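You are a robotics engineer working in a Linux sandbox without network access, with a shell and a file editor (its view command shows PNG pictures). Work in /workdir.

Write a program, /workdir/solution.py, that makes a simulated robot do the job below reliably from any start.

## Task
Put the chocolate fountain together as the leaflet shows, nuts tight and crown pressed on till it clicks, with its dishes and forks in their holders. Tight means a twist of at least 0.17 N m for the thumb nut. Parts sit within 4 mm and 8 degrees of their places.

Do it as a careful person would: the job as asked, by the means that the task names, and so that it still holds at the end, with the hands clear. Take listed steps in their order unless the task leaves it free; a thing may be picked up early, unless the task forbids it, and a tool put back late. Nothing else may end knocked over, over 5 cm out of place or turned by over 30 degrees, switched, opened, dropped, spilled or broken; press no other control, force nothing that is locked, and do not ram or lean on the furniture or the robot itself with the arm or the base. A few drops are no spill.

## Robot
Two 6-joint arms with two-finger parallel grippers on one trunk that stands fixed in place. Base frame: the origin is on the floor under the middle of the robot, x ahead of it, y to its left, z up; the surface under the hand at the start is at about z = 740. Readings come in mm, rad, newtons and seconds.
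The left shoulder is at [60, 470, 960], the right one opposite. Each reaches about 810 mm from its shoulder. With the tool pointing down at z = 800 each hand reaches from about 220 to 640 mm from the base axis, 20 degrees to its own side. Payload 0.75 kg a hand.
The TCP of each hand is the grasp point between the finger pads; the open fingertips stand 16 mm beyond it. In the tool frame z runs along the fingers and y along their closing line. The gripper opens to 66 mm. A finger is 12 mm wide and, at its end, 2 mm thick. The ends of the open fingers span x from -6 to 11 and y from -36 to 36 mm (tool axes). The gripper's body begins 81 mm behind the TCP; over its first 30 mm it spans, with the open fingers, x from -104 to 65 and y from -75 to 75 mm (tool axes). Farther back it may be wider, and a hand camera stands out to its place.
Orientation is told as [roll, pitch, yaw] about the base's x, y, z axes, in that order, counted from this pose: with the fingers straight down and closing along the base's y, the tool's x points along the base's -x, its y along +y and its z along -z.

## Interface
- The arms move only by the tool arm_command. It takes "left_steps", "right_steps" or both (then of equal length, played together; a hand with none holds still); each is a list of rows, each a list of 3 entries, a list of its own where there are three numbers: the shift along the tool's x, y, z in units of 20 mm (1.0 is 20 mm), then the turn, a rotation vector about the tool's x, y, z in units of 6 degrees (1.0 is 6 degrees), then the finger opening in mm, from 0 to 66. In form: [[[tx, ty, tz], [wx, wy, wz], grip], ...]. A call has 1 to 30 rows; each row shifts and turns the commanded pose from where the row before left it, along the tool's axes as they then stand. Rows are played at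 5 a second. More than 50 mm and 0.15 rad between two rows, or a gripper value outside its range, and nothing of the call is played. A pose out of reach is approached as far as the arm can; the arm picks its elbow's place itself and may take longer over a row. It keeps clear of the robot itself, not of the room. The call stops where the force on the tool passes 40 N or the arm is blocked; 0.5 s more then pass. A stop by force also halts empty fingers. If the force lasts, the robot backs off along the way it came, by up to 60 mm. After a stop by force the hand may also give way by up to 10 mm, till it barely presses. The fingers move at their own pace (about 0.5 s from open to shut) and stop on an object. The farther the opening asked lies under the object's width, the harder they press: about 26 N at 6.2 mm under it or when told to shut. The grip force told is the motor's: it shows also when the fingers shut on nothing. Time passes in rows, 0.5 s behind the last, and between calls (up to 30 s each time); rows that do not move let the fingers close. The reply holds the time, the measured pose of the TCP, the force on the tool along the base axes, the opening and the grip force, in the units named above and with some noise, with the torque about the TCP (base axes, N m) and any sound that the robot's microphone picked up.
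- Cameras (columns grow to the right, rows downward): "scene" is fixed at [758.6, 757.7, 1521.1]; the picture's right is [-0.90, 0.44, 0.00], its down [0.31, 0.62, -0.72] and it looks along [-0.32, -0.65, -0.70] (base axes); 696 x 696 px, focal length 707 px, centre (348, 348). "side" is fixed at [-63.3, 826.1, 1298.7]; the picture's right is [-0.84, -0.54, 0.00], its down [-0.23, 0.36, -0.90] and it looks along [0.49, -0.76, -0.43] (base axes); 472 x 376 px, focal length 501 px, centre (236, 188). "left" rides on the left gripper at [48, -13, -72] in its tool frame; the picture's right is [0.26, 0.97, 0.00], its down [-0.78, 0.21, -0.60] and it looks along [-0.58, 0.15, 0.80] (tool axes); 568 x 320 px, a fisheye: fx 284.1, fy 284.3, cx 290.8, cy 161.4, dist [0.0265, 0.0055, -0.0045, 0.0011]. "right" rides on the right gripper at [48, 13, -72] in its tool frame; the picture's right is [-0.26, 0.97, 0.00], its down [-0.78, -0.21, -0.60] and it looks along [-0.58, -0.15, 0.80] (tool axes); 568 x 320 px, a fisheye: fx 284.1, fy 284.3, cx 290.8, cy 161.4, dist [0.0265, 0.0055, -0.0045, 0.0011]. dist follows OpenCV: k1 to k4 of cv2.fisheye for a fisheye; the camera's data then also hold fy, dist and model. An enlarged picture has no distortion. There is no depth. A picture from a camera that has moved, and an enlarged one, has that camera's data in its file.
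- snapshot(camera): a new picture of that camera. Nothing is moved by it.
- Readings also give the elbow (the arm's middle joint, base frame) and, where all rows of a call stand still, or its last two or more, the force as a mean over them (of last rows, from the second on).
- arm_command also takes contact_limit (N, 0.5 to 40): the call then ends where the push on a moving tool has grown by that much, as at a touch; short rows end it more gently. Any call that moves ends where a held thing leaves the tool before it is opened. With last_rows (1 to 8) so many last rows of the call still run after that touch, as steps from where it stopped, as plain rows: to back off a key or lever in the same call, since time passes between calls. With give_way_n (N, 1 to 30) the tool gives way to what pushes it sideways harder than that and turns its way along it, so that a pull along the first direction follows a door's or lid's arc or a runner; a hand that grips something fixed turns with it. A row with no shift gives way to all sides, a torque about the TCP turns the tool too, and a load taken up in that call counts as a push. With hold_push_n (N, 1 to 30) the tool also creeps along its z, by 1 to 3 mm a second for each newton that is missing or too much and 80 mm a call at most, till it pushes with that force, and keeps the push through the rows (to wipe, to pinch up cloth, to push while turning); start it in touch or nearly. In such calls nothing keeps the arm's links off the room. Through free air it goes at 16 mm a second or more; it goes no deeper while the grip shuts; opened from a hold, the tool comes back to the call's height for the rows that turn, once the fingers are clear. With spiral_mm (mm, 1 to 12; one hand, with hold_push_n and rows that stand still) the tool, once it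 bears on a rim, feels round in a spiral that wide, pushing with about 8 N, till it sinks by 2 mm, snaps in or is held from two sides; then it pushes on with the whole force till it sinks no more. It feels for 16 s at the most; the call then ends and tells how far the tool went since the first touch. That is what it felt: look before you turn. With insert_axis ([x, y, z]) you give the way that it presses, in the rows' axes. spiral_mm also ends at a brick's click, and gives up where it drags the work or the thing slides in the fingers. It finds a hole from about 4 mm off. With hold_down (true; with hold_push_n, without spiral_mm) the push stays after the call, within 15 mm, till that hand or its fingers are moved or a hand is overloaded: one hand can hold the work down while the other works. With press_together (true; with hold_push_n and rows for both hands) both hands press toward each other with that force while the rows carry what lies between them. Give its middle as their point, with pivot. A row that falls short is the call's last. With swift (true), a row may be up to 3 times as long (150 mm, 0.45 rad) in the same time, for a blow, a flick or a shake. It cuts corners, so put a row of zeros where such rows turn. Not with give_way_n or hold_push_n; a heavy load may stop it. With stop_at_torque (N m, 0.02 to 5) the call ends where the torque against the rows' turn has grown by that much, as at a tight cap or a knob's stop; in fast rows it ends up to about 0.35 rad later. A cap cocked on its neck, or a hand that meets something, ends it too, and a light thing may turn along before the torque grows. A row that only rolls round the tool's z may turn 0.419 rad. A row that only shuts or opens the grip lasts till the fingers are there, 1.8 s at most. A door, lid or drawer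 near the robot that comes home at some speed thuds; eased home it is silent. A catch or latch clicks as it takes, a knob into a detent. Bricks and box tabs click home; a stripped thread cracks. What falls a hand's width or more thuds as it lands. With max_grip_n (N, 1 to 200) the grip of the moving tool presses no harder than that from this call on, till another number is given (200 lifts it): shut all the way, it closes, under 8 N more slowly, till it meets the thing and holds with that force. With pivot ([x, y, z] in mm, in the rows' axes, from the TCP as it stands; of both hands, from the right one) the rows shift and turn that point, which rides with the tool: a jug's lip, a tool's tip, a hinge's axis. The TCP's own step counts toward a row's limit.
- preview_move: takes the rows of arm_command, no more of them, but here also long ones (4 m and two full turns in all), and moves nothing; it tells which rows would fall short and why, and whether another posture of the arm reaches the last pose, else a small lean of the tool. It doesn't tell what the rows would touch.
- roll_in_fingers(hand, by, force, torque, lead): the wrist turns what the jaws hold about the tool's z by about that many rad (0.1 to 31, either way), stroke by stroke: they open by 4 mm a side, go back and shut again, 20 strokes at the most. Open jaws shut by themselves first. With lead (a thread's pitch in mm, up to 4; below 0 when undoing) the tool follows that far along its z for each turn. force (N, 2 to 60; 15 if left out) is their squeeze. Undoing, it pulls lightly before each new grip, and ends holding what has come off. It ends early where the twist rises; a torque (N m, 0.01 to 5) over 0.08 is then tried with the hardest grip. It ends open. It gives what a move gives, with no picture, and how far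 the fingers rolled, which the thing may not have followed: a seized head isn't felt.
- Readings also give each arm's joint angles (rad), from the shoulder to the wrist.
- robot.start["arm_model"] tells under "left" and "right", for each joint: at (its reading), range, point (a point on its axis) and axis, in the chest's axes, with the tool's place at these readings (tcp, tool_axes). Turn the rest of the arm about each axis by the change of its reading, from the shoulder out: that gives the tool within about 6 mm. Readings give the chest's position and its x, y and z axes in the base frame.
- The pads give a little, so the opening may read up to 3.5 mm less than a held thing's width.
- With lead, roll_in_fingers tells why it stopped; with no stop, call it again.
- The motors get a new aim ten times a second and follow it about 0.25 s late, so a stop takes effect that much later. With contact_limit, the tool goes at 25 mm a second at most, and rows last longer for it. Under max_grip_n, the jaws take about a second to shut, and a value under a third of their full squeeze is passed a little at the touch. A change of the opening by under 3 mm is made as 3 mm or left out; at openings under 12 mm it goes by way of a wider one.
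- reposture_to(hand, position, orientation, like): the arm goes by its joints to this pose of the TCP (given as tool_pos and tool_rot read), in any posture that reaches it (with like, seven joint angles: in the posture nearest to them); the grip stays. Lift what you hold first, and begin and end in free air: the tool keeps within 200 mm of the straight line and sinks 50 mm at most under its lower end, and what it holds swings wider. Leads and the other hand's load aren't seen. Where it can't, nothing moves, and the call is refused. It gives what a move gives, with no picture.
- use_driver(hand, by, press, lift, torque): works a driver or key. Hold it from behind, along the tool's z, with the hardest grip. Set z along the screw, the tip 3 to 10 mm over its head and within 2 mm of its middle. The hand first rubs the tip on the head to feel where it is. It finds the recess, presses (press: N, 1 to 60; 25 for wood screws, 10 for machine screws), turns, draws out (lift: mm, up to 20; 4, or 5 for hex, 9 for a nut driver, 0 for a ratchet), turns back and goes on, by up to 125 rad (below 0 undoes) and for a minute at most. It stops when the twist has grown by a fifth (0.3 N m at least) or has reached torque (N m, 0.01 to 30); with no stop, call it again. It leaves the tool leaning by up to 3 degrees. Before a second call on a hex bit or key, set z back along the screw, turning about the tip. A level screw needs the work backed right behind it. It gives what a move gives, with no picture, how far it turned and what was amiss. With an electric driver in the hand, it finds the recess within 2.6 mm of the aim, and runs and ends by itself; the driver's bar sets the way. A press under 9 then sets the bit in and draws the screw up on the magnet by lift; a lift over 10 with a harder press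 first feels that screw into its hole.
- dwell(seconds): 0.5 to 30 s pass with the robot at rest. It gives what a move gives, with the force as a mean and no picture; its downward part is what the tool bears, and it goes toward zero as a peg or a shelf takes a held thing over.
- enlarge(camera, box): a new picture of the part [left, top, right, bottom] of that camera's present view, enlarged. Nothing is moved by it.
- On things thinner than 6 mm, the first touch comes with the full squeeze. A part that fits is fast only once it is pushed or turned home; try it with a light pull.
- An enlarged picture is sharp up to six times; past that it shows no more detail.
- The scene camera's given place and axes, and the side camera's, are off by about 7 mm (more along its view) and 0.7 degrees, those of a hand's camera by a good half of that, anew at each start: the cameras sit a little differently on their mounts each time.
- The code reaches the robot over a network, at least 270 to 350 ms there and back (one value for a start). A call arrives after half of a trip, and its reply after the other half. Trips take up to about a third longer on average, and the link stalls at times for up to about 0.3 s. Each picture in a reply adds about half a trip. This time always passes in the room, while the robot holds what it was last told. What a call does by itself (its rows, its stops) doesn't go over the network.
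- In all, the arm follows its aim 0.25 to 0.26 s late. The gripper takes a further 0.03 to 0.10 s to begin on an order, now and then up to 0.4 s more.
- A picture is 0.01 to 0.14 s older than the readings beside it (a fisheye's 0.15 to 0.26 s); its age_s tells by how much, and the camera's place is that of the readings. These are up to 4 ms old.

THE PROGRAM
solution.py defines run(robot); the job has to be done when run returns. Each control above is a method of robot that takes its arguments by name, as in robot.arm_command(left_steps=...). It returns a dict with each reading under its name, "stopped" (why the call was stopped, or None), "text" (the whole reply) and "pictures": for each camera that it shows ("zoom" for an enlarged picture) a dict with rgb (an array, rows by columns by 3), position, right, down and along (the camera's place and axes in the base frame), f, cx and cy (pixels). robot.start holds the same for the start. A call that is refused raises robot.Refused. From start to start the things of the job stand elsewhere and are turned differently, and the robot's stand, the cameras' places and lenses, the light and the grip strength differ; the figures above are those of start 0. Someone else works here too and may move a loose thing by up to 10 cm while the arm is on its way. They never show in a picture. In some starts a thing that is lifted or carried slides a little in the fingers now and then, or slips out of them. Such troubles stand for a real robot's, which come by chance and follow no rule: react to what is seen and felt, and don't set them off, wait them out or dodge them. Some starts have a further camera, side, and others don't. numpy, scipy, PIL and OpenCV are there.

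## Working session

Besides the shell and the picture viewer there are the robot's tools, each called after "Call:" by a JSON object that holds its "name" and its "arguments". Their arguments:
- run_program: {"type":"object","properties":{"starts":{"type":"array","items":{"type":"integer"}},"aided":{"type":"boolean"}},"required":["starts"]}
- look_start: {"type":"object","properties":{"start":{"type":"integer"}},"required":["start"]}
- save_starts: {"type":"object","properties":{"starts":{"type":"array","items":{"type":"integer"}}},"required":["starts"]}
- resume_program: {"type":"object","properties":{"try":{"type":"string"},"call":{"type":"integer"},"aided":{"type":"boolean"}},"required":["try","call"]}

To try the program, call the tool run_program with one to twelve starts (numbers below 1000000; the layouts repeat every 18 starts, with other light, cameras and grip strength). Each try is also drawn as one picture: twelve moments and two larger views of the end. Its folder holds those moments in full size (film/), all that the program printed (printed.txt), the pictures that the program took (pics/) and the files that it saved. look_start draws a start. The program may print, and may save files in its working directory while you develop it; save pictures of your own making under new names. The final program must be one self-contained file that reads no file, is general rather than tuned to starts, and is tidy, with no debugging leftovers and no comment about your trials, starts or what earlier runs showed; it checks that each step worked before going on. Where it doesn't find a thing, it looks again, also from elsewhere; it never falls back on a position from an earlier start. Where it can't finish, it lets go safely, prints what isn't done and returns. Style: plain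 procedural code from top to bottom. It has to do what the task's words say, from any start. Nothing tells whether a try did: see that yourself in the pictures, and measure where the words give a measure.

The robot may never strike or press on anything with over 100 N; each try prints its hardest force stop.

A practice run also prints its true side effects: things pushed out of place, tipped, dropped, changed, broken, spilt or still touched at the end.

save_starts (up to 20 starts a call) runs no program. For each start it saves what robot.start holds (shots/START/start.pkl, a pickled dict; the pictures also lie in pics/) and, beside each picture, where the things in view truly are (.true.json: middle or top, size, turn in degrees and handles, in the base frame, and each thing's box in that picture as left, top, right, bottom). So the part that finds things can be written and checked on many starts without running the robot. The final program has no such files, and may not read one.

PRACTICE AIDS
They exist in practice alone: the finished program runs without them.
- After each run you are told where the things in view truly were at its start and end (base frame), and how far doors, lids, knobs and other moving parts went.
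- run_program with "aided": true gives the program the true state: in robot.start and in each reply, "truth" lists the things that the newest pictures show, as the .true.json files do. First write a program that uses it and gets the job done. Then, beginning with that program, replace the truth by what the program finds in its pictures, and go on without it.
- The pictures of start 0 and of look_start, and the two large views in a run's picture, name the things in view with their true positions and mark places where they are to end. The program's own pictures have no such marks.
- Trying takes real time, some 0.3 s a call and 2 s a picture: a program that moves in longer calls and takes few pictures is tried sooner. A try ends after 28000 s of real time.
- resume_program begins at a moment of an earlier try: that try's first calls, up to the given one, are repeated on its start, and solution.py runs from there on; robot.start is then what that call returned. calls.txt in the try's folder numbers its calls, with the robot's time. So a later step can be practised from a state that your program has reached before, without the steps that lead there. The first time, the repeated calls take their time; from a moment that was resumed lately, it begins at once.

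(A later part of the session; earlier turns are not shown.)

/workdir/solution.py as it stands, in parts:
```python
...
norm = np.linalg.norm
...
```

Call:
{"name": "run_program", "arguments": {"starts": [180,181,183,186,188,189,190,191,192,193,195,197]}}

```text
start 180: the program ran to its end; ended at 2294 s after 1242 calls; force stops 0; side effects: none; picture: runs/048_start180/film.png
truly, at the start (base frame, mm): fountain bowl middle [549.0, 384.0, 770.0], turned 89.0 degrees; fountain tower middle [319.0, 385.0, 837.0], turned -104.0 degrees; fountain auger middle [660.0, -30.0, 845.0], turned -90.0 degrees; large fountain tier middle [581.0, -239.0, 769.0], turned -93.0 degrees; medium fountain tier middle [602.0, -394.0, 769.0], turned -155.0 degrees; small fountain tier middle [425.0, -227.0, 769.0], turned 113.0 degrees; sprinkle dish middle [350.0, -40.0, 770.0], turned -90.0 degrees; sprinkle dish middle [306.0, -235.0, 770.0], turned 94.0 degrees; dipping fork middle [658.0, 208.0, 831.0], turned -90.0 degrees; dipping fork middle [660.0, 150.0, 831.0], turned -90.0 degrees; dipping fork middle [658.0, 88.0, 831.0], turned -90.0 degrees; dipping fork middle [659.0, 28.0, 831.0], turned -90.0 degrees; thumb nut middle [292.0, 195.0, 753.0], turned 79.0 degrees; thumb nut middle [308.0, 245.0, 759.0], turned -57.0 degrees; fountain crown middle [369.0, 241.0, 775.0], turned -37.0 degrees; fountain base middle [515.0, 30.0, 798.0], turned -90.0 degrees
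truly, at the end (base frame, mm): fountain bowl middle [508.0, 33.0, 840.0], turned 93.0 degrees; fountain tower middle [508.0, 33.0, 910.0], turned -87.0 degrees; fountain auger middle [509.0, 32.0, 921.0], turned -58.0 degrees; large fountain tier middle [508.0, 33.0, 886.0], turned 0.0 degrees; medium fountain tier middle [508.0, 33.0, 922.0], turned -77.0 degrees; small fountain tier middle [508.0, 33.0, 958.0], turned -155.0 degrees; sprinkle dish middle [504.0, 184.0, 782.0], turned -88.0 degrees; sprinkle dish middle [514.0, -120.0, 782.0], turned -160.0 degrees; dipping fork middle [566.0, 160.0, 843.0], turned -117.0 degrees; dipping fork middle [440.0, 155.0, 843.0], turned 51.0 degrees; dipping fork middle [448.0, -94.0, 843.0], turned -93.0 degrees; dipping fork middle [577.0, -90.0, 843.0], turned -83.0 degrees; thumb nut middle [506.0, 88.0, 837.0], turned 106.0 degrees; thumb nut middle [510.0, -24.0, 837.0], turned 159.0 degrees; fountain crown middle [508.0, 33.0, 1008.0], turned 40.0 degrees
Trouble: the fork is not seen in its place
The fountain is complete.

start 181: the program ran to its end; ended at 2331 s after 1305 calls; force stops 0; side effects: none; picture: runs/048_start181/film.png
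truly, at the start (base frame, mm): fountain bowl middle [519.0, 358.0, 770.0], turned 175.0 degrees; fountain tower middle [375.0, 370.0, 837.0], turned -90.0 degrees; fountain auger middle [660.0, -30.0, 845.0], turned -90.0 degrees; large fountain tier middle [595.0, -280.0, 769.0], turned -90.0 degrees; medium fountain tier middle [497.0, -414.0, 769.0], turned 6.0 degrees; small fountain tier middle [379.0, -240.0, 769.0], turned -156.0 degrees; sprinkle dish middle [376.0, -20.0, 770.0], turned -155.0 degrees; sprinkle dish middle [350.0, -130.0, 770.0], turned -90.0 degrees; dipping fork middle [659.0, 208.0, 831.0], turned -90.0 degrees; dipping fork middle [660.0, 150.0, 831.0], turned -90.0 degrees; dipping fork middle [659.0, 88.0, 831.0], turned -90.0 degrees; dipping fork middle [659.0, 28.0, 831.0], turned -90.0 degrees; thumb nut middle [316.0, 263.0, 759.0], turned 61.0 degrees; thumb nut middle [362.0, 258.0, 759.0], turned -2.0 degrees; fountain crown middle [341.0, 186.0, 775.0], turned -103.0 degrees; fountain base middle [515.0, 30.0, 798.0], turned -90.0 degrees
truly, at the end (base frame, mm): fountain bowl middle [507.0, 30.0, 840.0], turned 91.0 degrees; fountain tower middle [507.0, 30.0, 910.0], turned -89.0 degrees; fountain auger middle [507.0, 30.0, 921.0], turned -75.0 degrees; large fountain tier middle [508.0, 30.0, 886.0], turned -1.0 degrees; medium fountain tier middle [508.0, 30.0, 922.0], turned 97.0 degrees; small fountain tier middle [508.0, 30.0, 958.0], turned 144.0 degrees; sprinkle dish middle [508.0, 181.0, 782.0], turned 137.0 degrees; sprinkle dish middle [509.0, -122.0, 782.0], turned -17.0 degrees; dipping fork middle [574.0, 153.0, 843.0], turned -115.0 degrees; dipping fork middle [439.0, 155.0, 843.0], turned -173.0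 degrees; dipping fork middle [443.0, -94.0, 843.0], turned -99.0 degrees; dipping fork middle [572.0, -95.0, 843.0], turned -76.0 degrees; thumb nut middle [507.0, 85.0, 837.0], turned 87.0 degrees; thumb nut middle [508.0, -27.0, 837.0], turned 126.0 degrees; fountain crown middle [507.0, 30.0, 1008.0], turned -14.0 degrees
Trouble: the left arm was stopped in row 7 (left hand): the held thing left the tool; the commanded pose is now the measured one
The fountain is complete.

start 183: the program ran to its end; ended at 2067 s after 1134 calls; force stops 0; side effects: none; picture: runs/048_start183/film.png
truly, at the start (base frame, mm): fountain bowl middle [576.0, 366.0, 770.0], turned -54.0 degrees; fountain tower middle [375.0, 370.0, 837.0], turned -90.0 degrees; fountain auger middle [660.0, -30.0, 845.0], turned -90.0 degrees; large fountain tier middle [595.0, -280.0, 769.0], turned -90.0 degrees; medium fountain tier middle [439.0, -399.0, 769.0], turned 95.0 degrees; small fountain tier middle [333.0, -230.0, 769.0], turned -116.0 degrees; sprinkle dish middle [329.0, -20.0, 770.0], turned 61.0 degrees; sprinkle dish middle [438.0, -261.0, 770.0], turned 157.0 degrees; dipping fork middle [659.0, 208.0, 831.0], turned -90.0 degrees; dipping fork middle [660.0, 150.0, 831.0], turned -90.0 degrees; dipping fork middle [659.0, 88.0, 831.0], turned -90.0 degrees; dipping fork middle [659.0, 28.0, 831.0], turned -90.0 degrees; thumb nut middle [330.0, 251.0, 759.0], turned -36.0 degrees; thumb nut middle [395.0, 148.0, 759.0], turned -136.0 degrees; fountain crown middle [315.0, 62.0, 775.0], turned 47.0 degrees; fountain base middle [515.0, 30.0, 798.0], turned -90.0 degrees
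truly, at the end (base frame, mm): fountain bowl middle [503.0, 30.0, 840.0], turned -87.0 degrees; fountain tower middle [503.0, 30.0, 910.0], turned -87.0 degrees; fountain auger middle [505.0, 29.0, 921.0], turned -84.0 degrees; large fountain tier middle [503.0, 30.0, 886.0], turned -133.0 degrees; medium fountain tier middle [503.0, 31.0, 922.0], turned -155.0 degrees; small fountain tier middle [504.0, 30.0, 958.0], turned -24.0 degrees; sprinkle dish middle [500.0, 182.0, 782.0], turned 62.0 degrees; sprinkle dish middle [509.0, -122.0, 782.0], turned 102.0 degrees; dipping fork middle [563.0, 156.0, 843.0], turned -171.0 degrees; dipping fork middle [432.0, 148.0, 843.0], turned -180.0 degrees; dipping fork middle [443.0, -99.0, 843.0], turned -95.0 degrees; dipping fork middle [570.0, -92.0, 843.0], turned -78.0 degrees; thumb nut middle [502.0, 85.0, 837.0], turned 116.0 degrees; thumb nut middle [505.0, -27.0, 837.0], turned 115.0 degrees; fountain crown middle [503.0, 30.0, 1008.0], turned 142.0 degrees
The fountain is complete.

start 186: the program ran to its end; ended at 2159 s after 1150 calls; force stops 0; side effects: none; picture: runs/048_start186/film.png
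truly, at the start (base frame, mm): fountain bowl middle [617.0, 356.0, 770.0], turned 12.0 degrees; fountain tower middle [422.0, 369.0, 837.0], turned 116.0 degrees; fountain auger middle [660.0, -30.0, 845.0], turned -90.0 degrees; large fountain tier middle [595.0, -280.0, 769.0], turned -90.0 degrees; medium fountain tier middle [433.0, -364.0, 769.0], turned -19.0 degrees; small fountain tier middle [439.0, -231.0, 769.0], turned 73.0 degrees; sprinkle dish middle [368.0, -37.0, 770.0], turned -18.0 degrees; sprinkle dish middle [386.0, 121.0, 770.0], turned 172.0 degrees; dipping fork middle [659.0, 208.0, 831.0], turned -90.0 degrees; dipping fork middle [661.0, 153.0, 831.0], turned -90.0 degrees; dipping fork middle [659.0, 88.0, 831.0], turned -90.0 degrees; dipping fork middle [659.0, 28.0, 831.0], turned -90.0 degrees; thumb nut middle [290.0, 123.0, 753.0], turned -14.0 degrees; thumb nut middle [305.0, 385.0, 759.0], turned 42.0 degrees; fountain crown middle [339.0, 207.0, 775.0], turned -133.0 degrees; fountain base middle [515.0, 30.0, 798.0], turned -90.0 degrees
truly, at the end (base frame, mm): fountain bowl middle [499.0, 31.0, 840.0], turned -88.0 degrees; fountain tower middle [499.0, 31.0, 910.0], turned 92.0 degrees; fountain auger middle [499.0, 32.0, 921.0], turned -73.0 degrees; large fountain tier middle [499.0, 31.0, 886.0], turned -71.0 degrees; medium fountain tier middle [499.0, 30.0, 922.0], turned 73.0 degrees; small fountain tier middle [499.0, 31.0, 958.0], turned -1.0 degrees; sprinkle dish middle [504.0, -121.0, 782.0], turned -17.0 degrees; sprinkle dish middle [496.0, 181.0, 782.0], turned 84.0 degrees; dipping fork middle [560.0, 157.0, 843.0], turned -114.0 degrees; dipping fork middle [431.0, 150.0, 843.0], turned -98.0 degrees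; dipping fork middle [435.0, -97.0, 843.0], turned -97.0 degrees; dipping fork middle [567.0, -92.0, 843.0], turned -84.0 degrees; thumb nut middle [500.0, -26.0, 837.0], turned -127.0 degrees; thumb nut middle [498.0, 86.0, 837.0], turned 55.0 degrees; fountain crown middle [499.0, 31.0, 1008.0], turned -69.0 degrees
The fountain is complete.

start 188: the program ran to its end; ended at 2138 s after 1160 calls; force stops 0; side effects: none; picture: runs/048_start188/film.png
truly, at the start (base frame, mm): fountain bowl middle [597.0, 358.0, 770.0], turned -69.0 degrees; fountain tower middle [395.0, 392.0, 837.0], turned -99.0 degrees; fountain auger middle [660.0, -30.0, 845.0], turned -90.0 degrees; large fountain tier middle [617.0, -256.0, 769.0], turned -91.0 degrees; medium fountain tier middle [443.0, -448.0, 769.0], turned -12.0 degrees; small fountain tier middle [354.0, -165.0, 769.0], turned -7.0 degrees; sprinkle dish middle [380.0, -48.0, 770.0], turned 149.0 degrees; sprinkle dish middle [310.0, -277.0, 770.0], turned 118.0 degrees; dipping fork middle [658.0, 208.0, 831.0], turned -90.0 degrees; dipping fork middle [660.0, 153.0, 831.0], turned -90.0 degrees; dipping fork middle [658.0, 88.0, 831.0], turned -90.0 degrees; dipping fork middle [658.0, 28.0, 831.0], turned -90.0 degrees; thumb nut middle [284.0, 251.0, 753.0], turned -86.0 degrees; thumb nut middle [309.0, 318.0, 759.0], turned -10.0 degrees; fountain crown middle [372.0, 191.0, 775.0], turned 21.0 degrees; fountain base middle [515.0, 30.0, 798.0], turned -90.0 degrees
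truly, at the end (base frame, mm): fountain bowl middle [508.0, 31.0, 840.0], turned -87.0 degrees; fountain tower middle [508.0, 31.0, 910.0], turned -87.0 degrees; fountain auger middle [509.0, 30.0, 921.0], turned -72.0 degrees; large fountain tier middle [509.0, 31.0, 886.0], turned -73.0 degrees; medium fountain tier middle [508.0, 31.0, 922.0], turned 110.0 degrees; small fountain tier middle [508.0, 31.0, 958.0], turned -93.0 degrees; sprinkle dish middle [504.0, 182.0, 782.0], turned 77.0 degrees; sprinkle dish middle [515.0, -122.0, 782.0], turned 16.0 degrees; dipping fork middle [568.0, 156.0, 843.0], turned -114.0 degrees; dipping fork middle [439.0, 151.0, 843.0], turned -95.0 degrees; dipping fork middle [446.0, -98.0, 843.0], turned -78.0 degrees; dipping fork middle [577.0, -92.0, 843.0], turned -84.0 degrees; thumb nut middle [506.0, 86.0, 837.0], turned -97.0 degrees; thumb nut middle [510.0, -26.0, 837.0], turned 13.0 degrees; fountain crown middle [508.0, 31.0, 1008.0], turned -36.0 degrees
The fountain is complete.

start 189: the program ran to its end; ended at 2391 s after 1320 calls; force stops 0; side effects: none; picture: runs/048_start189/film.png
truly, at the start (base frame, mm): fountain bowl middle [611.0, 352.0, 770.0], turned 69.0 degrees; fountain tower middle [378.0, 246.0, 837.0], turned -27.0 degrees; fountain auger middle [660.0, -80.0, 845.0], turned -90.0 degrees; large fountain tier middle [572.0, -307.0, 769.0], turned -95.0 degrees; medium fountain tier middle [535.0, -490.0, 769.0], turned -61.0 degrees; small fountain tier middle [340.0, -289.0, 769.0], turned -142.0 degrees; sprinkle dish middle [333.0, -76.0, 770.0], turned 76.0 degrees; sprinkle dish middle [445.0, -354.0, 770.0], turned -151.0 degrees; dipping fork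 middle [658.0, 158.0, 831.0], turned -90.0 degrees; dipping fork middle [660.0, 103.0, 831.0], turned -90.0 degrees; dipping fork middle [658.0, 38.0, 831.0], turned -90.0 degrees; dipping fork middle [658.0, -22.0, 831.0], turned -90.0 degrees; thumb nut middle [287.0, 120.0, 752.0], turned 88.0 degrees; thumb nut middle [344.0, 358.0, 759.0], turned -7.0 degrees; fountain crown middle [320.0, -1.0, 775.0], turned -109.0 degrees; fountain base middle [515.0, -20.0, 798.0], turned -90.0 degrees
truly, at the end (base frame, mm): fountain bowl middle [495.0, -9.0, 840.0], turned 95.0 degrees; fountain tower middle [495.0, -10.0, 910.0], turned -85.0 degrees; fountain auger middle [495.0, -9.0, 921.0], turned -77.0 degrees; large fountain tier middle [495.0, -10.0, 886.0], turned -61.0 degrees; medium fountain tier middle [495.0, -10.0, 922.0], turned 79.0 degrees; small fountain tier middle [495.0, -9.0, 958.0], turned -2.0 degrees; sprinkle dish middle [484.0, 141.0, 782.0], turned 80.0 degrees; sprinkle dish middle [508.0, -160.0, 782.0], turned -12.0 degrees; dipping fork middle [548.0, 121.0, 843.0], turned -124.0 degrees; dipping fork middle [422.0, 110.0, 843.0], turned 156.0 degrees; dipping fork middle [445.0, -135.0, 843.0], turned -73.0 degrees; dipping fork middle [569.0, -128.0, 843.0], turned -82.0 degrees; thumb nut middle [491.0, 47.0, 837.0], turned 100.0 degrees; thumb nut middle [499.0, -65.0, 837.0], turned -39.0 degrees; fountain crown middle [495.0, -10.0, 1008.0], turned -89.0 degrees
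The fountain is complete.

start 190: the program ran to its end; ended at 2164 s after 1156 calls; force stops 0; side effects: none; picture: runs/048_start190/film.png
truly, at the start (base frame, mm): fountain bowl middle [580.0, 385.0, 770.0], turned -179.0 degrees; fountain tower middle [386.0, 402.0, 837.0], turned -117.0 degrees; fountain auger middle [660.0, -30.0, 845.0], turned -90.0 degrees; large fountain tier middle [595.0, -280.0, 769.0], turned -90.0 degrees; medium fountain tier middle [518.0, -429.0, 769.0], turned -58.0 degrees; small fountain tier middle [345.0, -275.0, 769.0], turned -146.0 degrees; sprinkle dish middle [334.0, -40.0, 770.0], turned 18.0 degrees; sprinkle dish middle [477.0, -271.0, 770.0], turned -108.0 degrees; dipping fork middle [658.0, 208.0, 831.0], turned -90.0 degrees; dipping fork middle [660.0, 153.0, 831.0], turned -90.0 degrees; dipping fork middle [659.0, 88.0, 831.0], turned -90.0 degrees; dipping fork middle [659.0, 28.0, 831.0], turned -90.0 degrees; thumb nut middle [291.0, 98.0, 753.0], turned 80.0 degrees; thumb nut middle [410.0, 283.0, 759.0], turned 159.0 degrees; fountain crown middle [382.0, 223.0, 775.0], turned -82.0 degrees; fountain base middle [515.0, 30.0, 798.0], turned -90.0 degrees
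truly, at the end (base frame, mm): fountain bowl middle [507.0, 33.0, 840.0], turned 93.0 degrees; fountain tower middle [507.0, 33.0, 910.0], turned -87.0 degrees; fountain auger middle [507.0, 34.0, 921.0], turned -77.0 degrees; large fountain tier middle [507.0, 33.0, 886.0], turned 23.0 degrees; medium fountain tier middle [507.0, 34.0, 922.0], turned 35.0 degrees; small fountain tier middle [507.0, 33.0, 958.0], turned -19.0 degrees; sprinkle dish middle [502.0, 183.0, 782.0], turned 20.0 degrees; sprinkle dish middle [513.0, -119.0, 782.0], turned -1.0 degrees; dipping fork middle [566.0, 158.0, 843.0], turned -121.0 degrees; dipping fork middle [441.0, 155.0, 843.0], turned -95.0 degrees; dipping fork middle [450.0, -96.0, 843.0], turned -97.0 degrees; dipping fork middle [576.0, -89.0, 843.0], turned -84.0 degrees; thumb nut middle [505.0, 88.0, 837.0], turned 179.0 degrees; thumb nut middle [509.0, -24.0, 837.0], turned -143.0 degrees; fountain crown middle [507.0, 33.0, 1008.0], turned -125.0 degrees
Trouble: the nut is not where it was
The fountain is complete.

start 191: the program ran to its end; ended at 2313 s after 1296 calls; force stops 0; side effects: none; picture: runs/048_start191/film.png
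truly, at the start (base frame, mm): fountain bowl middle [565.0, 392.0, 770.0], turned -111.0 degrees; fountain tower middle [375.0, 370.0, 837.0], turned -90.0 degrees; fountain auger middle [660.0, -30.0, 845.0], turned -90.0 degrees; large fountain tier middle [595.0, -280.0, 769.0], turned -90.0 degrees; medium fountain tier middle [526.0, -426.0, 769.0], turned 97.0 degrees; small fountain tier middle [425.0, -245.0, 769.0], turned -90.0 degrees; sprinkle dish middle [349.0, -76.0, 770.0], turned -139.0 degrees; sprinkle dish middle [370.0, -329.0, 770.0], turned 0.0 degrees; dipping fork middle [659.0, 208.0, 831.0], turned -90.0 degrees; dipping fork middle [660.0, 150.0, 831.0], turned -90.0 degrees; dipping fork middle [659.0, 88.0, 831.0], turned -90.0 degrees; dipping fork middle [659.0, 28.0, 831.0], turned -90.0 degrees; thumb nut middle [399.0, 35.0, 759.0], turned 18.0 degrees; thumb nut middle [279.0, 160.0, 753.0], turned -90.0 degrees; fountain crown middle [302.0, -214.0, 775.0], turned 168.0 degrees; fountain base middle [515.0, 30.0, 798.0], turned -90.0 degrees
truly, at the end (base frame, mm): fountain bowl middle [508.0, 36.0, 840.0], turned -86.0 degrees; fountain tower middle [508.0, 36.0, 910.0], turned -86.0 degrees; fountain auger middle [509.0, 37.0, 921.0], turned -73.0 degrees; large fountain tier middle [509.0, 36.0, 886.0], turned 3.0 degrees; medium fountain tier middle [508.0, 36.0, 922.0], turned -139.0 degrees; small fountain tier middle [508.0, 37.0, 958.0], turned -147.0 degrees; sprinkle dish middle [500.0, 187.0, 782.0], turned 179.0 degrees; sprinkle dish middle [517.0, -116.0, 782.0], turned 154.0 degrees; dipping fork middle [567.0, 160.0, 843.0], turned -121.0 degrees; dipping fork middle [436.0, 156.0, 843.0], turned -179.0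 degrees; dipping fork middle [451.0, -92.0, 843.0], turned -94.0 degrees; dipping fork middle [580.0, -85.0, 843.0], turned -85.0 degrees; thumb nut middle [511.0, -21.0, 837.0], turned 93.0 degrees; thumb nut middle [505.0, 91.0, 837.0], turned -92.0 degrees; fountain crown middle [508.0, 36.0, 1008.0], turned -68.0 degrees
Trouble: the small tier is not where it was
The fountain is complete.

start 192: the program ran to its end; ended at 2204 s after 1206 calls; force stops 0; side effects: none; picture: runs/048_start192/film.png
truly, at the start (base frame, mm): fountain bowl middle [570.0, 408.0, 770.0], turned -10.0 degrees; fountain tower middle [344.0, 346.0, 837.0], turned -123.0 degrees; fountain auger middle [660.0, -30.0, 845.0], turned -90.0 degrees; large fountain tier middle [595.0, -280.0, 769.0], turned -90.0 degrees; medium fountain tier middle [476.0, -456.0, 769.0], turned 66.0 degrees; small fountain tier middle [444.0, -304.0, 769.0], turned 159.0 degrees; sprinkle dish middle [352.0, -335.0, 770.0], turned -7.0 degrees; sprinkle dish middle [330.0, 58.0, 770.0], turned -41.0 degrees; dipping fork middle [659.0, 208.0, 831.0], turned -90.0 degrees; dipping fork middle [661.0, 153.0, 831.0], turned -90.0 degrees; dipping fork middle [659.0, 88.0, 831.0], turned -90.0 degrees; dipping fork middle [659.0, 28.0, 831.0], turned -90.0 degrees; thumb nut middle [330.0, 191.0, 759.0], turned -47.0 degrees; thumb nut middle [389.0, -184.0, 759.0], turned -6.0 degrees; fountain crown middle [328.0, -198.0, 775.0], turned 112.0 degrees; fountain base middle [515.0, 30.0, 798.0], turned -90.0 degrees
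truly, at the end (base frame, mm): fountain bowl middle [490.0, 37.0, 840.0], turned -85.0 degrees; fountain tower middle [490.0, 37.0, 910.0], turned -85.0 degrees; fountain auger middle [491.0, 38.0, 921.0], turned -120.0 degrees; large fountain tier middle [491.0, 38.0, 886.0], turned 4.0 degrees; medium fountain tier middle [491.0, 38.0, 922.0], turned 175.0 degrees; small fountain tier middle [491.0, 38.0, 958.0], turned 97.0 degrees; sprinkle dish middle [501.0, -114.0, 782.0], turned -93.0 degrees; sprinkle dish middle [481.0, 188.0, 782.0], turned -38.0 degrees; dipping fork middle [546.0, 165.0, 843.0], turned -122.0 degrees; dipping fork middle [418.0, 157.0, 843.0], turned 157.0 degrees; dipping fork middle [437.0, -90.0, 843.0], turned -94.0 degrees; dipping fork middle [563.0, -78.0, 843.0], turned -80.0 degrees; thumb nut middle [486.0, 93.0, 837.0], turned -165.0 degrees; thumb nut middle [494.0, -19.0, 837.0], turned -26.0 degrees; fountain crown middle [490.0, 37.0, 1008.0], turned -142.0 degrees
Trouble: the nut is not where it was
The fountain is complete.

start 193: the program ran to its end; ended at 2278 s after 1171 calls; force stops 0; side effects: none; picture: runs/048_start193/film.png
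truly, at the start (base frame, mm): fountain bowl middle [541.0, 401.0, 770.0], turned -169.0 degrees; fountain tower middle [375.0, 370.0, 837.0], turned -90.0 degrees; fountain auger middle [660.0, -30.0, 845.0], turned -90.0 degrees; large fountain tier middle [579.0, -246.0, 769.0], turned -177.0 degrees; medium fountain tier middle [423.0, -418.0, 769.0], turned -126.0 degrees; small fountain tier middle [403.0, -239.0, 769.0], turned 33.0 degrees; sprinkle dish middle [368.0, 252.0, 770.0], turned -14.0 degrees; sprinkle dish middle [371.0, -70.0, 770.0], turned -131.0 degrees; dipping fork middle [658.0, 208.0, 831.0], turned -90.0 degrees; dipping fork middle [660.0, 150.0, 831.0], turned -90.0 degrees; dipping fork middle [659.0, 88.0, 831.0], turned -90.0 degrees; dipping fork middle [659.0, 28.0, 831.0], turned -90.0 degrees; thumb nut middle [280.0, -40.0, 752.0], turned 92.0 degrees; thumb nut middle [440.0, 262.0, 759.0], turned 171.0 degrees; fountain crown middle [305.0, 21.0, 775.0], turned -156.0 degrees; fountain base middle [515.0, 30.0, 798.0], turned -90.0 degrees
truly, at the end (base frame, mm): fountain bowl middle [503.0, 28.0, 840.0], turned 92.0 degrees; fountain tower middle [503.0, 28.0, 910.0], turned -88.0 degrees; fountain auger middle [503.0, 29.0, 921.0], turned -73.0 degrees; large fountain tier middle [503.0, 29.0, 886.0], turned -131.0 degrees; medium fountain tier middle [503.0, 29.0, 922.0], turned -11.0 degrees; small fountain tier middle [503.0, 29.0, 958.0], turned 136.0 degrees; sprinkle dish middle [500.0, 179.0, 782.0], turned 77.0 degrees; sprinkle dish middle [507.0, -123.0, 782.0], turned -129.0 degrees; dipping fork middle [561.0, 153.0, 843.0], turned -117.0 degrees; dipping fork middle [432.0, 150.0, 843.0], turned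 179.0 degrees; dipping fork middle [443.0, -98.0, 843.0], turned -96.0 degrees; dipping fork middle [570.0, -95.0, 843.0], turned -82.0 degrees; thumb nut middle [502.0, 84.0, 837.0], turned 88.0 degrees; thumb nut middle [504.0, -28.0, 837.0], turned 165.0 degrees; fountain crown middle [503.0, 28.0, 1008.0], turned 146.0 degrees
Trouble: the right arm was stopped in row 6 (right hand): the held thing left the tool; the commanded pose is now the measured one
Trouble: the right arm was stopped in row 10 (right hand): the held thing left the tool; the commanded pose is now the measured one
The fountain is complete.

start 195: the program ran to its end; ended at 2212 s after 1201 calls; force stops 0; side effects: none; picture: runs/048_start195/film.png
truly, at the start (base frame, mm): fountain bowl middle [575.0, 388.0, 770.0], turned 35.0 degrees; fountain tower middle [351.0, 326.0, 837.0], turned -80.0 degrees; fountain auger middle [660.0, -30.0, 845.0], turned -90.0 degrees; large fountain tier middle [616.0, -306.0, 769.0], turned 2.0 degrees; medium fountain tier middle [465.0, -380.0, 769.0], turned -90.0 degrees; small fountain tier middle [330.0, -341.0, 769.0], turned -161.0 degrees; sprinkle dish middle [371.0, -40.0, 770.0], turned 150.0 degrees; sprinkle dish middle [465.0, -217.0, 770.0], turned 8.0 degrees; dipping fork middle [659.0, 208.0, 831.0], turned -90.0 degrees; dipping fork middle [661.0, 153.0, 831.0], turned -90.0 degrees; dipping fork middle [659.0, 88.0, 831.0], turned -90.0 degrees; dipping fork middle [659.0, 28.0, 831.0], turned -90.0 degrees; thumb nut middle [397.0, 176.0, 759.0], turned -49.0 degrees; thumb nut middle [284.0, 22.0, 752.0], turned 88.0 degrees; fountain crown middle [338.0, -246.0, 775.0], turned 130.0 degrees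; fountain base middle [515.0, 30.0, 798.0], turned -90.0 degrees
truly, at the end (base frame, mm): fountain bowl middle [511.0, 29.0, 840.0], turned 92.0 degrees; fountain tower middle [511.0, 29.0, 910.0], turned -88.0 degrees; fountain auger middle [512.0, 29.0, 921.0], turned -84.0 degrees; large fountain tier middle [511.0, 29.0, 886.0], turned 18.0 degrees; medium fountain tier middle [511.0, 30.0, 922.0], turned 16.0 degrees; small fountain tier middle [511.0, 29.0, 958.0], turned 140.0 degrees; sprinkle dish middle [509.0, 180.0, 782.0], turned 106.0 degrees; sprinkle dish middle [515.0, -123.0, 782.0], turned 85.0 degrees; dipping fork middle [570.0, 153.0, 843.0], turned -113.0 degrees; dipping fork middle [443.0, 152.0, 843.0], turned -97.0 degrees; dipping fork middle [450.0, -97.0, 843.0], turned -98.0 degrees; dipping fork middle [579.0, -91.0, 843.0], turned -85.0 degrees; thumb nut middle [512.0, -27.0, 837.0], turned 6.0 degrees; thumb nut middle [510.0, 85.0, 837.0], turned -155.0 degrees; fountain crown middle [511.0, 29.0, 1008.0], turned 28.0 degrees
The fountain is complete.

start 197: the program ran to its end; ended at 2030 s after 1158 calls; force stops 0; side effects: none; picture: runs/048_start197/film.png
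truly, at the start (base frame, mm): fountain bowl middle [554.0, 344.0, 770.0], turned -180.0 degrees; fountain tower middle [375.0, 370.0, 837.0], turned -90.0 degrees; fountain auger middle [660.0, -30.0, 845.0], turned -90.0 degrees; large fountain tier middle [595.0, -280.0, 769.0], turned -90.0 degrees; medium fountain tier middle [478.0, -431.0, 769.0], turned 57.0 degrees; small fountain tier middle [330.0, -337.0, 769.0], turned -113.0 degrees; sprinkle dish middle [313.0, -54.0, 770.0], turned 154.0 degrees; sprinkle dish middle [354.0, 153.0, 770.0], turned 176.0 degrees; dipping fork middle [659.0, 208.0, 831.0], turned -90.0 degrees; dipping fork middle [660.0, 150.0, 831.0], turned -90.0 degrees; dipping fork middle [659.0, 88.0, 831.0], turned -90.0 degrees; dipping fork middle [659.0, 28.0, 831.0], turned -90.0 degrees; thumb nut middle [305.0, 419.0, 759.0], turned -36.0 degrees; thumb nut middle [357.0, -190.0, 759.0], turned -10.0 degrees; fountain crown middle [380.0, 246.0, 775.0], turned -1.0 degrees; fountain base middle [515.0, 30.0, 798.0], turned -90.0 degrees
truly, at the end (base frame, mm): fountain bowl middle [503.0, 29.0, 840.0], turned 93.0 degrees; fountain tower middle [503.0, 29.0, 910.0], turned -87.0 degrees; fountain auger middle [503.0, 28.0, 921.0], turned -79.0 degrees; large fountain tier middle [503.0, 29.0, 886.0], turned -133.0 degrees; medium fountain tier middle [504.0, 30.0, 922.0], turned 179.0 degrees; small fountain tier middle [504.0, 29.0, 958.0], turned -3.0 degrees; sprinkle dish middle [508.0, -123.0, 782.0], turned 81.0 degrees; sprinkle dish middle [500.0, 180.0, 782.0], turned -48.0 degrees; dipping fork middle [563.0, 155.0, 843.0], turned -118.0 degrees; dipping fork middle [436.0, 152.0, 843.0], turned -178.0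 degrees; dipping fork middle [440.0, -97.0, 843.0], turned -107.0 degrees; dipping fork middle [566.0, -94.0, 843.0], turned -78.0 degrees; thumb nut middle [501.0, 85.0, 837.0], turned -41.0 degrees; thumb nut middle [505.0, -27.0, 837.0], turned -53.0 degrees; fountain crown middle [503.0, 29.0, 1008.0], turned 46.0 degrees
The fountain is complete.
```

```bash
cd /workdir && cp solution.py sol_048_final.py && cp -r src src_048 && cat > u4.py <<'E'
import numpy as np
np.set_printoptions(suppress=True, linewidth=200, precision=1)
D={180:((508,33),[(504,184),(514,-120)],[(566,160),(440,155),(448,-94),(577,-90)],[(506,88),(510,-24)]),
181:((507,30),[(508,181),(509,-122)],[(574,153),(439,155),(443,-94),(572,-95)],[(507,85),(508,-27)]),
183:((503,30),[(500,182),(509,-122)],[(563,156),(432,148),(443,-99),(570,-92)],[(502,85),(505,-27)]),
186:((499,31),[(496,181),(504,-121)],[(560,157),(431,150),(435,-97),(567,-92)],[(498,86),(500,-26)]),
188:((508,31),[(504,182),(515,-122)],[(568,156),(439,151),(446,-98),(577,-92)],[(506,86),(510,-26)]),
189:((495,-10),[(484,141),(508,-160)],[(548,121),(422,110),(445,-135),(569,-128)],[(491,47),(499,-65)]),
190:((507,33),[(502,183),(513,-119)],[(566,158),(441,155),(450,-96),(576,-89)],[(505,88),(509,-24)]),
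191:((508,36),[(500,187),(517,-116)],[(567,160),(436,156),(451,-92),(580,-85)],[(505,91),(511,-21)]),
192:((490,37),[(481,188),(501,-114)],[(546,165),(418,157),(437,-90),(563,-78)],[(486,93),(494,-19)]),
193:((503,28),[(500,179),(507,-123)],[(561,153),(432,150),(443,-98),(570,-95)],[(502,84),(504,-28)]),
195:((511,29),[(509,180),(515,-123)],[(570,153),(443,152),(450,-97),(579,-91)],[(510,85),(512,-27)]),
197:((503,29),[(500,180),(508,-123)],[(563,155),(436,152),(440,-97),(566,-94)],[(501,85),(505,-27)])}
for s,(c,d,f,n) in D.items():
    P=np.array([c]+d+n,float);Q=np.array([(0,0),(0,152),(0,-152),(0,56),(0,-56)],float)
    m=P.mean(0);a=np.arctan2(np.sum(Q[:,0]*(P-m)[:,1]-Q[:,1]*(P-m)[:,0]),np.sum(Q*(P-m)))
    R=np.array([[np.cos(a),-np.sin(a)],[np.sin(a),np.cos(a)]])
    F=(np.array(f)-m)@R-np.array([(64,124),(-64,124),(-64,-124),(64,-124)])
    print(s,'yaw %.1f'%np.degrees(a),'rest',np.linalg.norm((P-m)@R-Q,axis=1).max().round(1),'fork middles',np.linalg.norm(F,axis=1))
E
python3 u4.py; ls runs/048_start193 runs/048_start193/film
```

```text
180 yaw 1.9 rest 0.9 fork middles [2.8 1.  0.6 0.6]
181 yaw 0.2 rest 1.0 fork middles [2.8 4.7 1.5 0.7]
183 yaw 1.7 rest 0.9 fork middles [1.3 5.6 2.8 1.5]
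186 yaw 1.5 rest 1.2 fork middles [1.2 2.8 3.9 0.5]
188 yaw 2.1 rest 1.0 fork middles [0.4 1.4 3.7 0.6]
189 yaw 4.5 rest 1.2 fork middles [2.3 0.8 4.8 0.1]
190 yaw 2.1 rest 1.1 fork middles [0.8 2.6 3.  0.5]
191 yaw 3.2 rest 0.6 fork middles [3.3 1.4 0.2 1. ]
192 yaw 3.8 rest 1.0 fork middles [0.  0.6 2.4 4.5]
193 yaw 1.3 rest 1.0 fork middles [3.4 4.5 1.2 0.5]
195 yaw 1.1 rest 1.0 fork middles [3.1 2.  0.6 3.2]
197 yaw 1.6 rest 1.1 fork middles [1.1 1.  2.8 4.8]
runs/048_start193:
calls.txt
film
film.png
pics
printed.txt
solution.py

runs/048_start193/film:
00_0s.png
01_60s.png
02_119s.png
03_199s.png
04_323s.png
05_499s.png
06_812s.png
07_1006s.png
08_1242s.png
09_1533s.png
10_1891s.png
11_2278s.png
```

View /workdir/runs/048_start193/film.png

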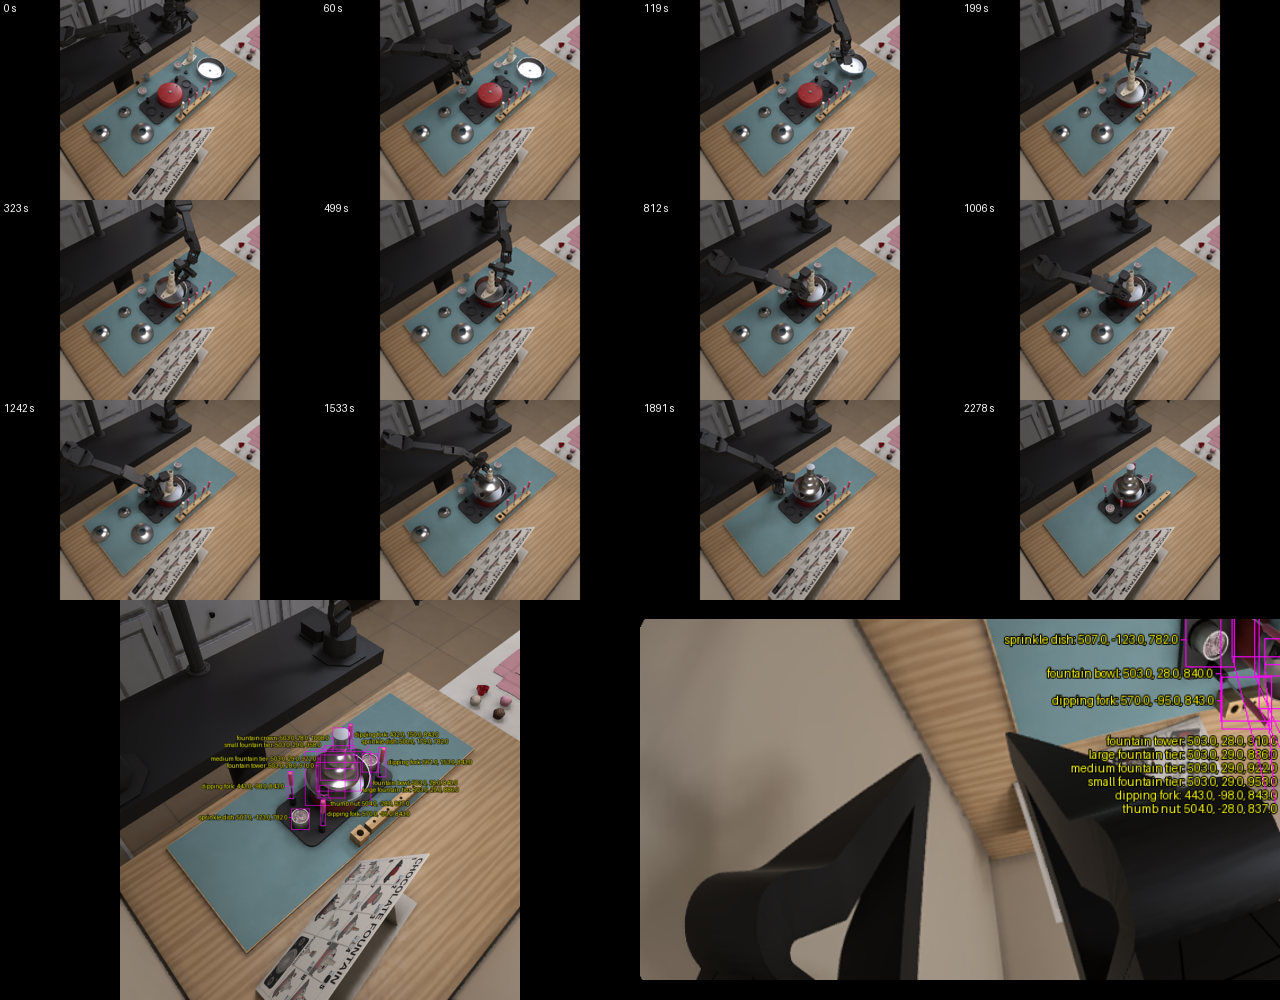

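```bash
cd /workdir && python3 - <<'E'
import json,glob
for s in (0,6):
    for x in json.load(open(glob.glob('shots/%d/pics/*scene*.true.json'%s)[0]))['things']:
        if 'fork' in x['name'] or 'base' in x['name'] or 'rack' in x['name']: print(x)
d=json.load(open(glob.glob('shots/0/pics/*scene*.true.json')[0]));print([k for k in d], [ (k,d[k]) for k in d if k!='things'])
E
ls dev; cat dev/res.py; cat resume.json
```

```text
{'name': 'dipping fork', 'centre': [658.0, 208.0, 831.0], 'size': [12.0, 12.0, 158.0], 'yaw': -90.0, 'tilt': 2, 'foot_top_z': [752.0, 910.0], 'box': [200, 404, 218, 478]}
{'name': 'dipping fork', 'centre': [660.0, 150.0, 831.0], 'size': [12.0, 12.0, 158.0], 'yaw': -90.0, 'tilt': 0, 'foot_top_z': [752.0, 910.0], 'box': [182, 373, 202, 444]}
{'name': 'dipping fork', 'centre': [658.0, 88.0, 831.0], 'size': [12.0, 12.0, 158.0], 'yaw': -90.0, 'tilt': 2, 'foot_top_z': [752.0, 910.0], 'box': [169, 340, 189, 413]}
{'name': 'dipping fork', 'centre': [659.0, 28.0, 831.0], 'size': [12.0, 12.0, 158.0], 'yaw': -90.0, 'tilt': 2, 'foot_top_z': [752.0, 910.0], 'box': [156, 312, 175, 384]}
{'name': 'fountain base', 'centre': [515.0, 30.0, 798.0], 'size': [380.0, 176.0, 92.0], 'yaw': -90.0, 'tilt': 0, 'foot_top_z': [752.0, 844.0], 'box': [180, 278, 373, 473]}
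{'name': 'dipping fork', 'centre': [659.0, 208.0, 831.0], 'size': [12.0, 12.0, 158.0], 'yaw': -90.0, 'tilt': 2, 'foot_top_z': [752.0, 910.0], 'box': [270, 419, 282, 472]}
{'name': 'dipping fork', 'centre': [661.0, 153.0, 831.0], 'size': [12.0, 12.0, 158.0], 'yaw': -90.0, 'tilt': 2, 'foot_top_z': [752.0, 910.0], 'box': [257, 386, 270, 435]}
{'name': 'dipping fork', 'centre': [659.0, 88.0, 831.0], 'size': [12.0, 12.0, 158.0], 'yaw': -90.0, 'tilt': 2, 'foot_top_z': [752.0, 910.0], 'box': [246, 343, 258, 399]}
{'name': 'dipping fork', 'centre': [659.0, 28.0, 831.0], 'size': [12.0, 12.0, 158.0], 'yaw': -90.0, 'tilt': 2, 'foot_top_z': [752.0, 910.0], 'box': [235, 309, 249, 367]}
{'name': 'fountain base', 'centre': [515.0, 30.0, 798.0], 'size': [380.0, 176.0, 92.0], 'yaw': -90.0, 'tilt': 0, 'foot_top_z': [752.0, 844.0], 'box': [258, 251, 432, 468]}
['time_s', 'things'] [('time_s', 0.0)]
d1.py
d2.py
d3.py
d4.py
d5.py
d6.py
d7.py
drop.py
full.py
inject.py
lib.py
noside.py
probe.py
res.py
x1.py
x2.py
x3.py
x4.py
brief()
def main(robot):
    import json
    cfg = json.load(open('/workdir/resume.json'))
    restore(robot, cfg['cp']); read(robot.start) if 'left_tool_pos' in robot.start else None
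    if 'exec' in cfg: exec(open(cfg['exec']).read(), globals())
    DEV['troubles'] = cfg.get('troubles', 0)
    del STEPS[cfg.get('last', 99) + 1:]
    try: assemble()
    finally: checkpoint('end')
    if cfg.get('clear', True): clear_hands()
    print('undone', [s['name'] for s in STEPS if not s['finished']])
{"cp":"/workdir/runs/044_start143/cp_02p.pkl","last":2,"troubles":1}
```

```bash
cd /workdir && for r in runs/047_*; do echo $r; awk '/ lean fork /{l=$0} /CHECKPOINT 1[1-4]p/{print "   ",n,l; n=0} / miss /{n++}' $r/log.txt | sed -E 's/\[[0-9]+\] lean fork [a-z]+ o[0-9]+//' | cut -c1-100; done
```

```text
runs/047_start150
    15  0.75 n178 [  64.06 -124.58   12.75] lean [-2.61 -0.08] yaw 19.77
    1  0.83 n266 [ -64.83 -124.3    11.72] lean [ 0.07 -0.32] yaw -0.37
    1  0.88 n229 [-64.03 122.92  11.62] lean [0.34 0.33] yaw -0.75
    3  0.89 n194 [ 64.62 123.07  12.18] lean [-0.47  0.87] yaw -21.01
runs/047_start152
    15  0.57 n278 [  64.68 -123.97   12.27] lean [-2.   -1.59] yaw 0.03
    1  0.67 n271 [ -64.71 -124.33   13.45] lean [-1.3  -2.45] yaw -0.60
    1  0.58 n260 [-64.8  124.38  12.88] lean [-0.25 -0.49] yaw -0.18
    1  0.56 n210 [ 63.34 123.27  11.97] lean [-0.84  0.09] yaw -14.77
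runs/047_start155
    13  0.80 n233 [  63.8  -123.42   13.35] lean [-0.87 -0.02] yaw 9.99
    1  0.85 n148 [ -64.01 -123.88   11.7 ] lean [-2.15 -1.48] yaw -0.10
    1  0.72 n303 [-64.17 124.81  13.12] lean [ 2.01 -0.69] yaw -0.12
    1  0.72 n289 [ 63.5  124.77  13.24] lean [-0.33  0.44] yaw -29.94
runs/047_start156
    14  0.77 n179 [  63.63 -124.19   11.79] lean [-2.56  0.51] yaw -0.33
    1  0.87 n269 [ -64.18 -124.87   11.53] lean [-0.09  0.21] yaw -40.06
    2  0.85 n162 [-64.16 123.6   11.41] lean [-0.1   0.59] yaw -59.27
    2  0.79 n159 [ 64.36 123.17  11.86] lean [ 1.85 -1.47] yaw -36.20
runs/047_start159
    15  0.82 n182 [  63.21 -124.03   12.28] lean [0.01 0.08] yaw 14.02
    2  0.84 n153 [ -62.48 -125.73   12.07] lean [-0.07 -0.26] yaw -1.33
    1  0.76 n296 [-63.88 125.12  11.93] lean [-0.27  0.22] yaw -95.12
    1  0.69 n187 [ 65.36 123.65  13.08] lean [-2.25 -1.38] yaw -24.44
runs/047_start161
    13  0.73 n204 [  63.23 -124.18   11.25] lean [-0.06  1.13] yaw 14.36
    2  0.70 n288 [ -64.93 -126.34   11.42] lean [-0.23 -0.27] yaw -1.11
    2  0.72 n192 [-65.75 124.43  11.72] lean [0.21 0.2 ] yaw -86.15
    4  0.67 n197 [ 64.01 124.24  10.55] lean [ 0.25 -0.59] yaw -175.52
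runs/047_start542
    15  0.62 n224 [  63.87 -124.78   12.4 ] lean [0.14 0.86] yaw -0.22
    1  0.89 n98 [ -64.31 -124.85   11.95] lean [-0.18  0.18] yaw -0.41
    1  0.83 n209 [-64.28 124.34  11.45] lean [-0.3  -0.35] yaw -94.83
    2  0.82 n234 [ 64.68 124.35  11.41] lean [ 0.2  -0.29] yaw -14.72
runs/047_start544
runs/047_start547
    12  0.78 n203 [  64.54 -124.03   11.78] lean [-2.26  0.19] yaw 15.59
    1  0.86 n105 [ -63.88 -125.17   11.79] lean [-1.47 -0.21] yaw -0.21
    1  0.78 n233 [-65.1  123.92  11.04] lean [ 0.44 -0.13] yaw 0.17
    1  0.80 n237 [ 63.28 124.95  11.18] lean [-0.01 -0.29] yaw -19.74
runs/047_start550
    13  0.73 n200 [  63.75 -124.87   12.47] lean [-0.26 -0.39] yaw 14.97
    1  0.78 n200 [ -64.61 -123.79   12.03] lean [-0.02  0.07] yaw -0.64
    1  0.69 n222 [-64.93 123.51  13.16] lean [2.63 0.4 ] yaw -0.03
    1  0.76 n225 [ 64.25 124.68  12.11] lean [ 0.91 -1.96] yaw -30.32
runs/047_start554
    14  0.85 n184 [  63.84 -124.69   11.78] lean [-0.15  0.51] yaw 9.90
    1  0.66 n170 [ -63.85 -126.16   11.93] lean [-0.   -0.56] yaw 25.18
    2  0.64 n100 [-64.   123.71  12.08] lean [ 0.49 -0.38] yaw -175.44
    4  0.72 n158 [ 64.34 124.52  10.91] lean [ 1.54 -3.21] yaw -32.78
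runs/047_start556
    12  0.62 n197 [  62.52 -126.63   11.26] lean [0.62 2.06] yaw 0.57
    1  0.70 n181 [ -63.26 -123.71   13.57] lean [-1.56 -2.26] yaw -35.12
    1  0.76 n194 [-64.98 124.44  11.23] lean [-0.17 -0.07] yaw -39.45
    1  0.76 n209 [ 63.92 123.28  12.13] lean [1.68 1.22] yaw -19.40
```

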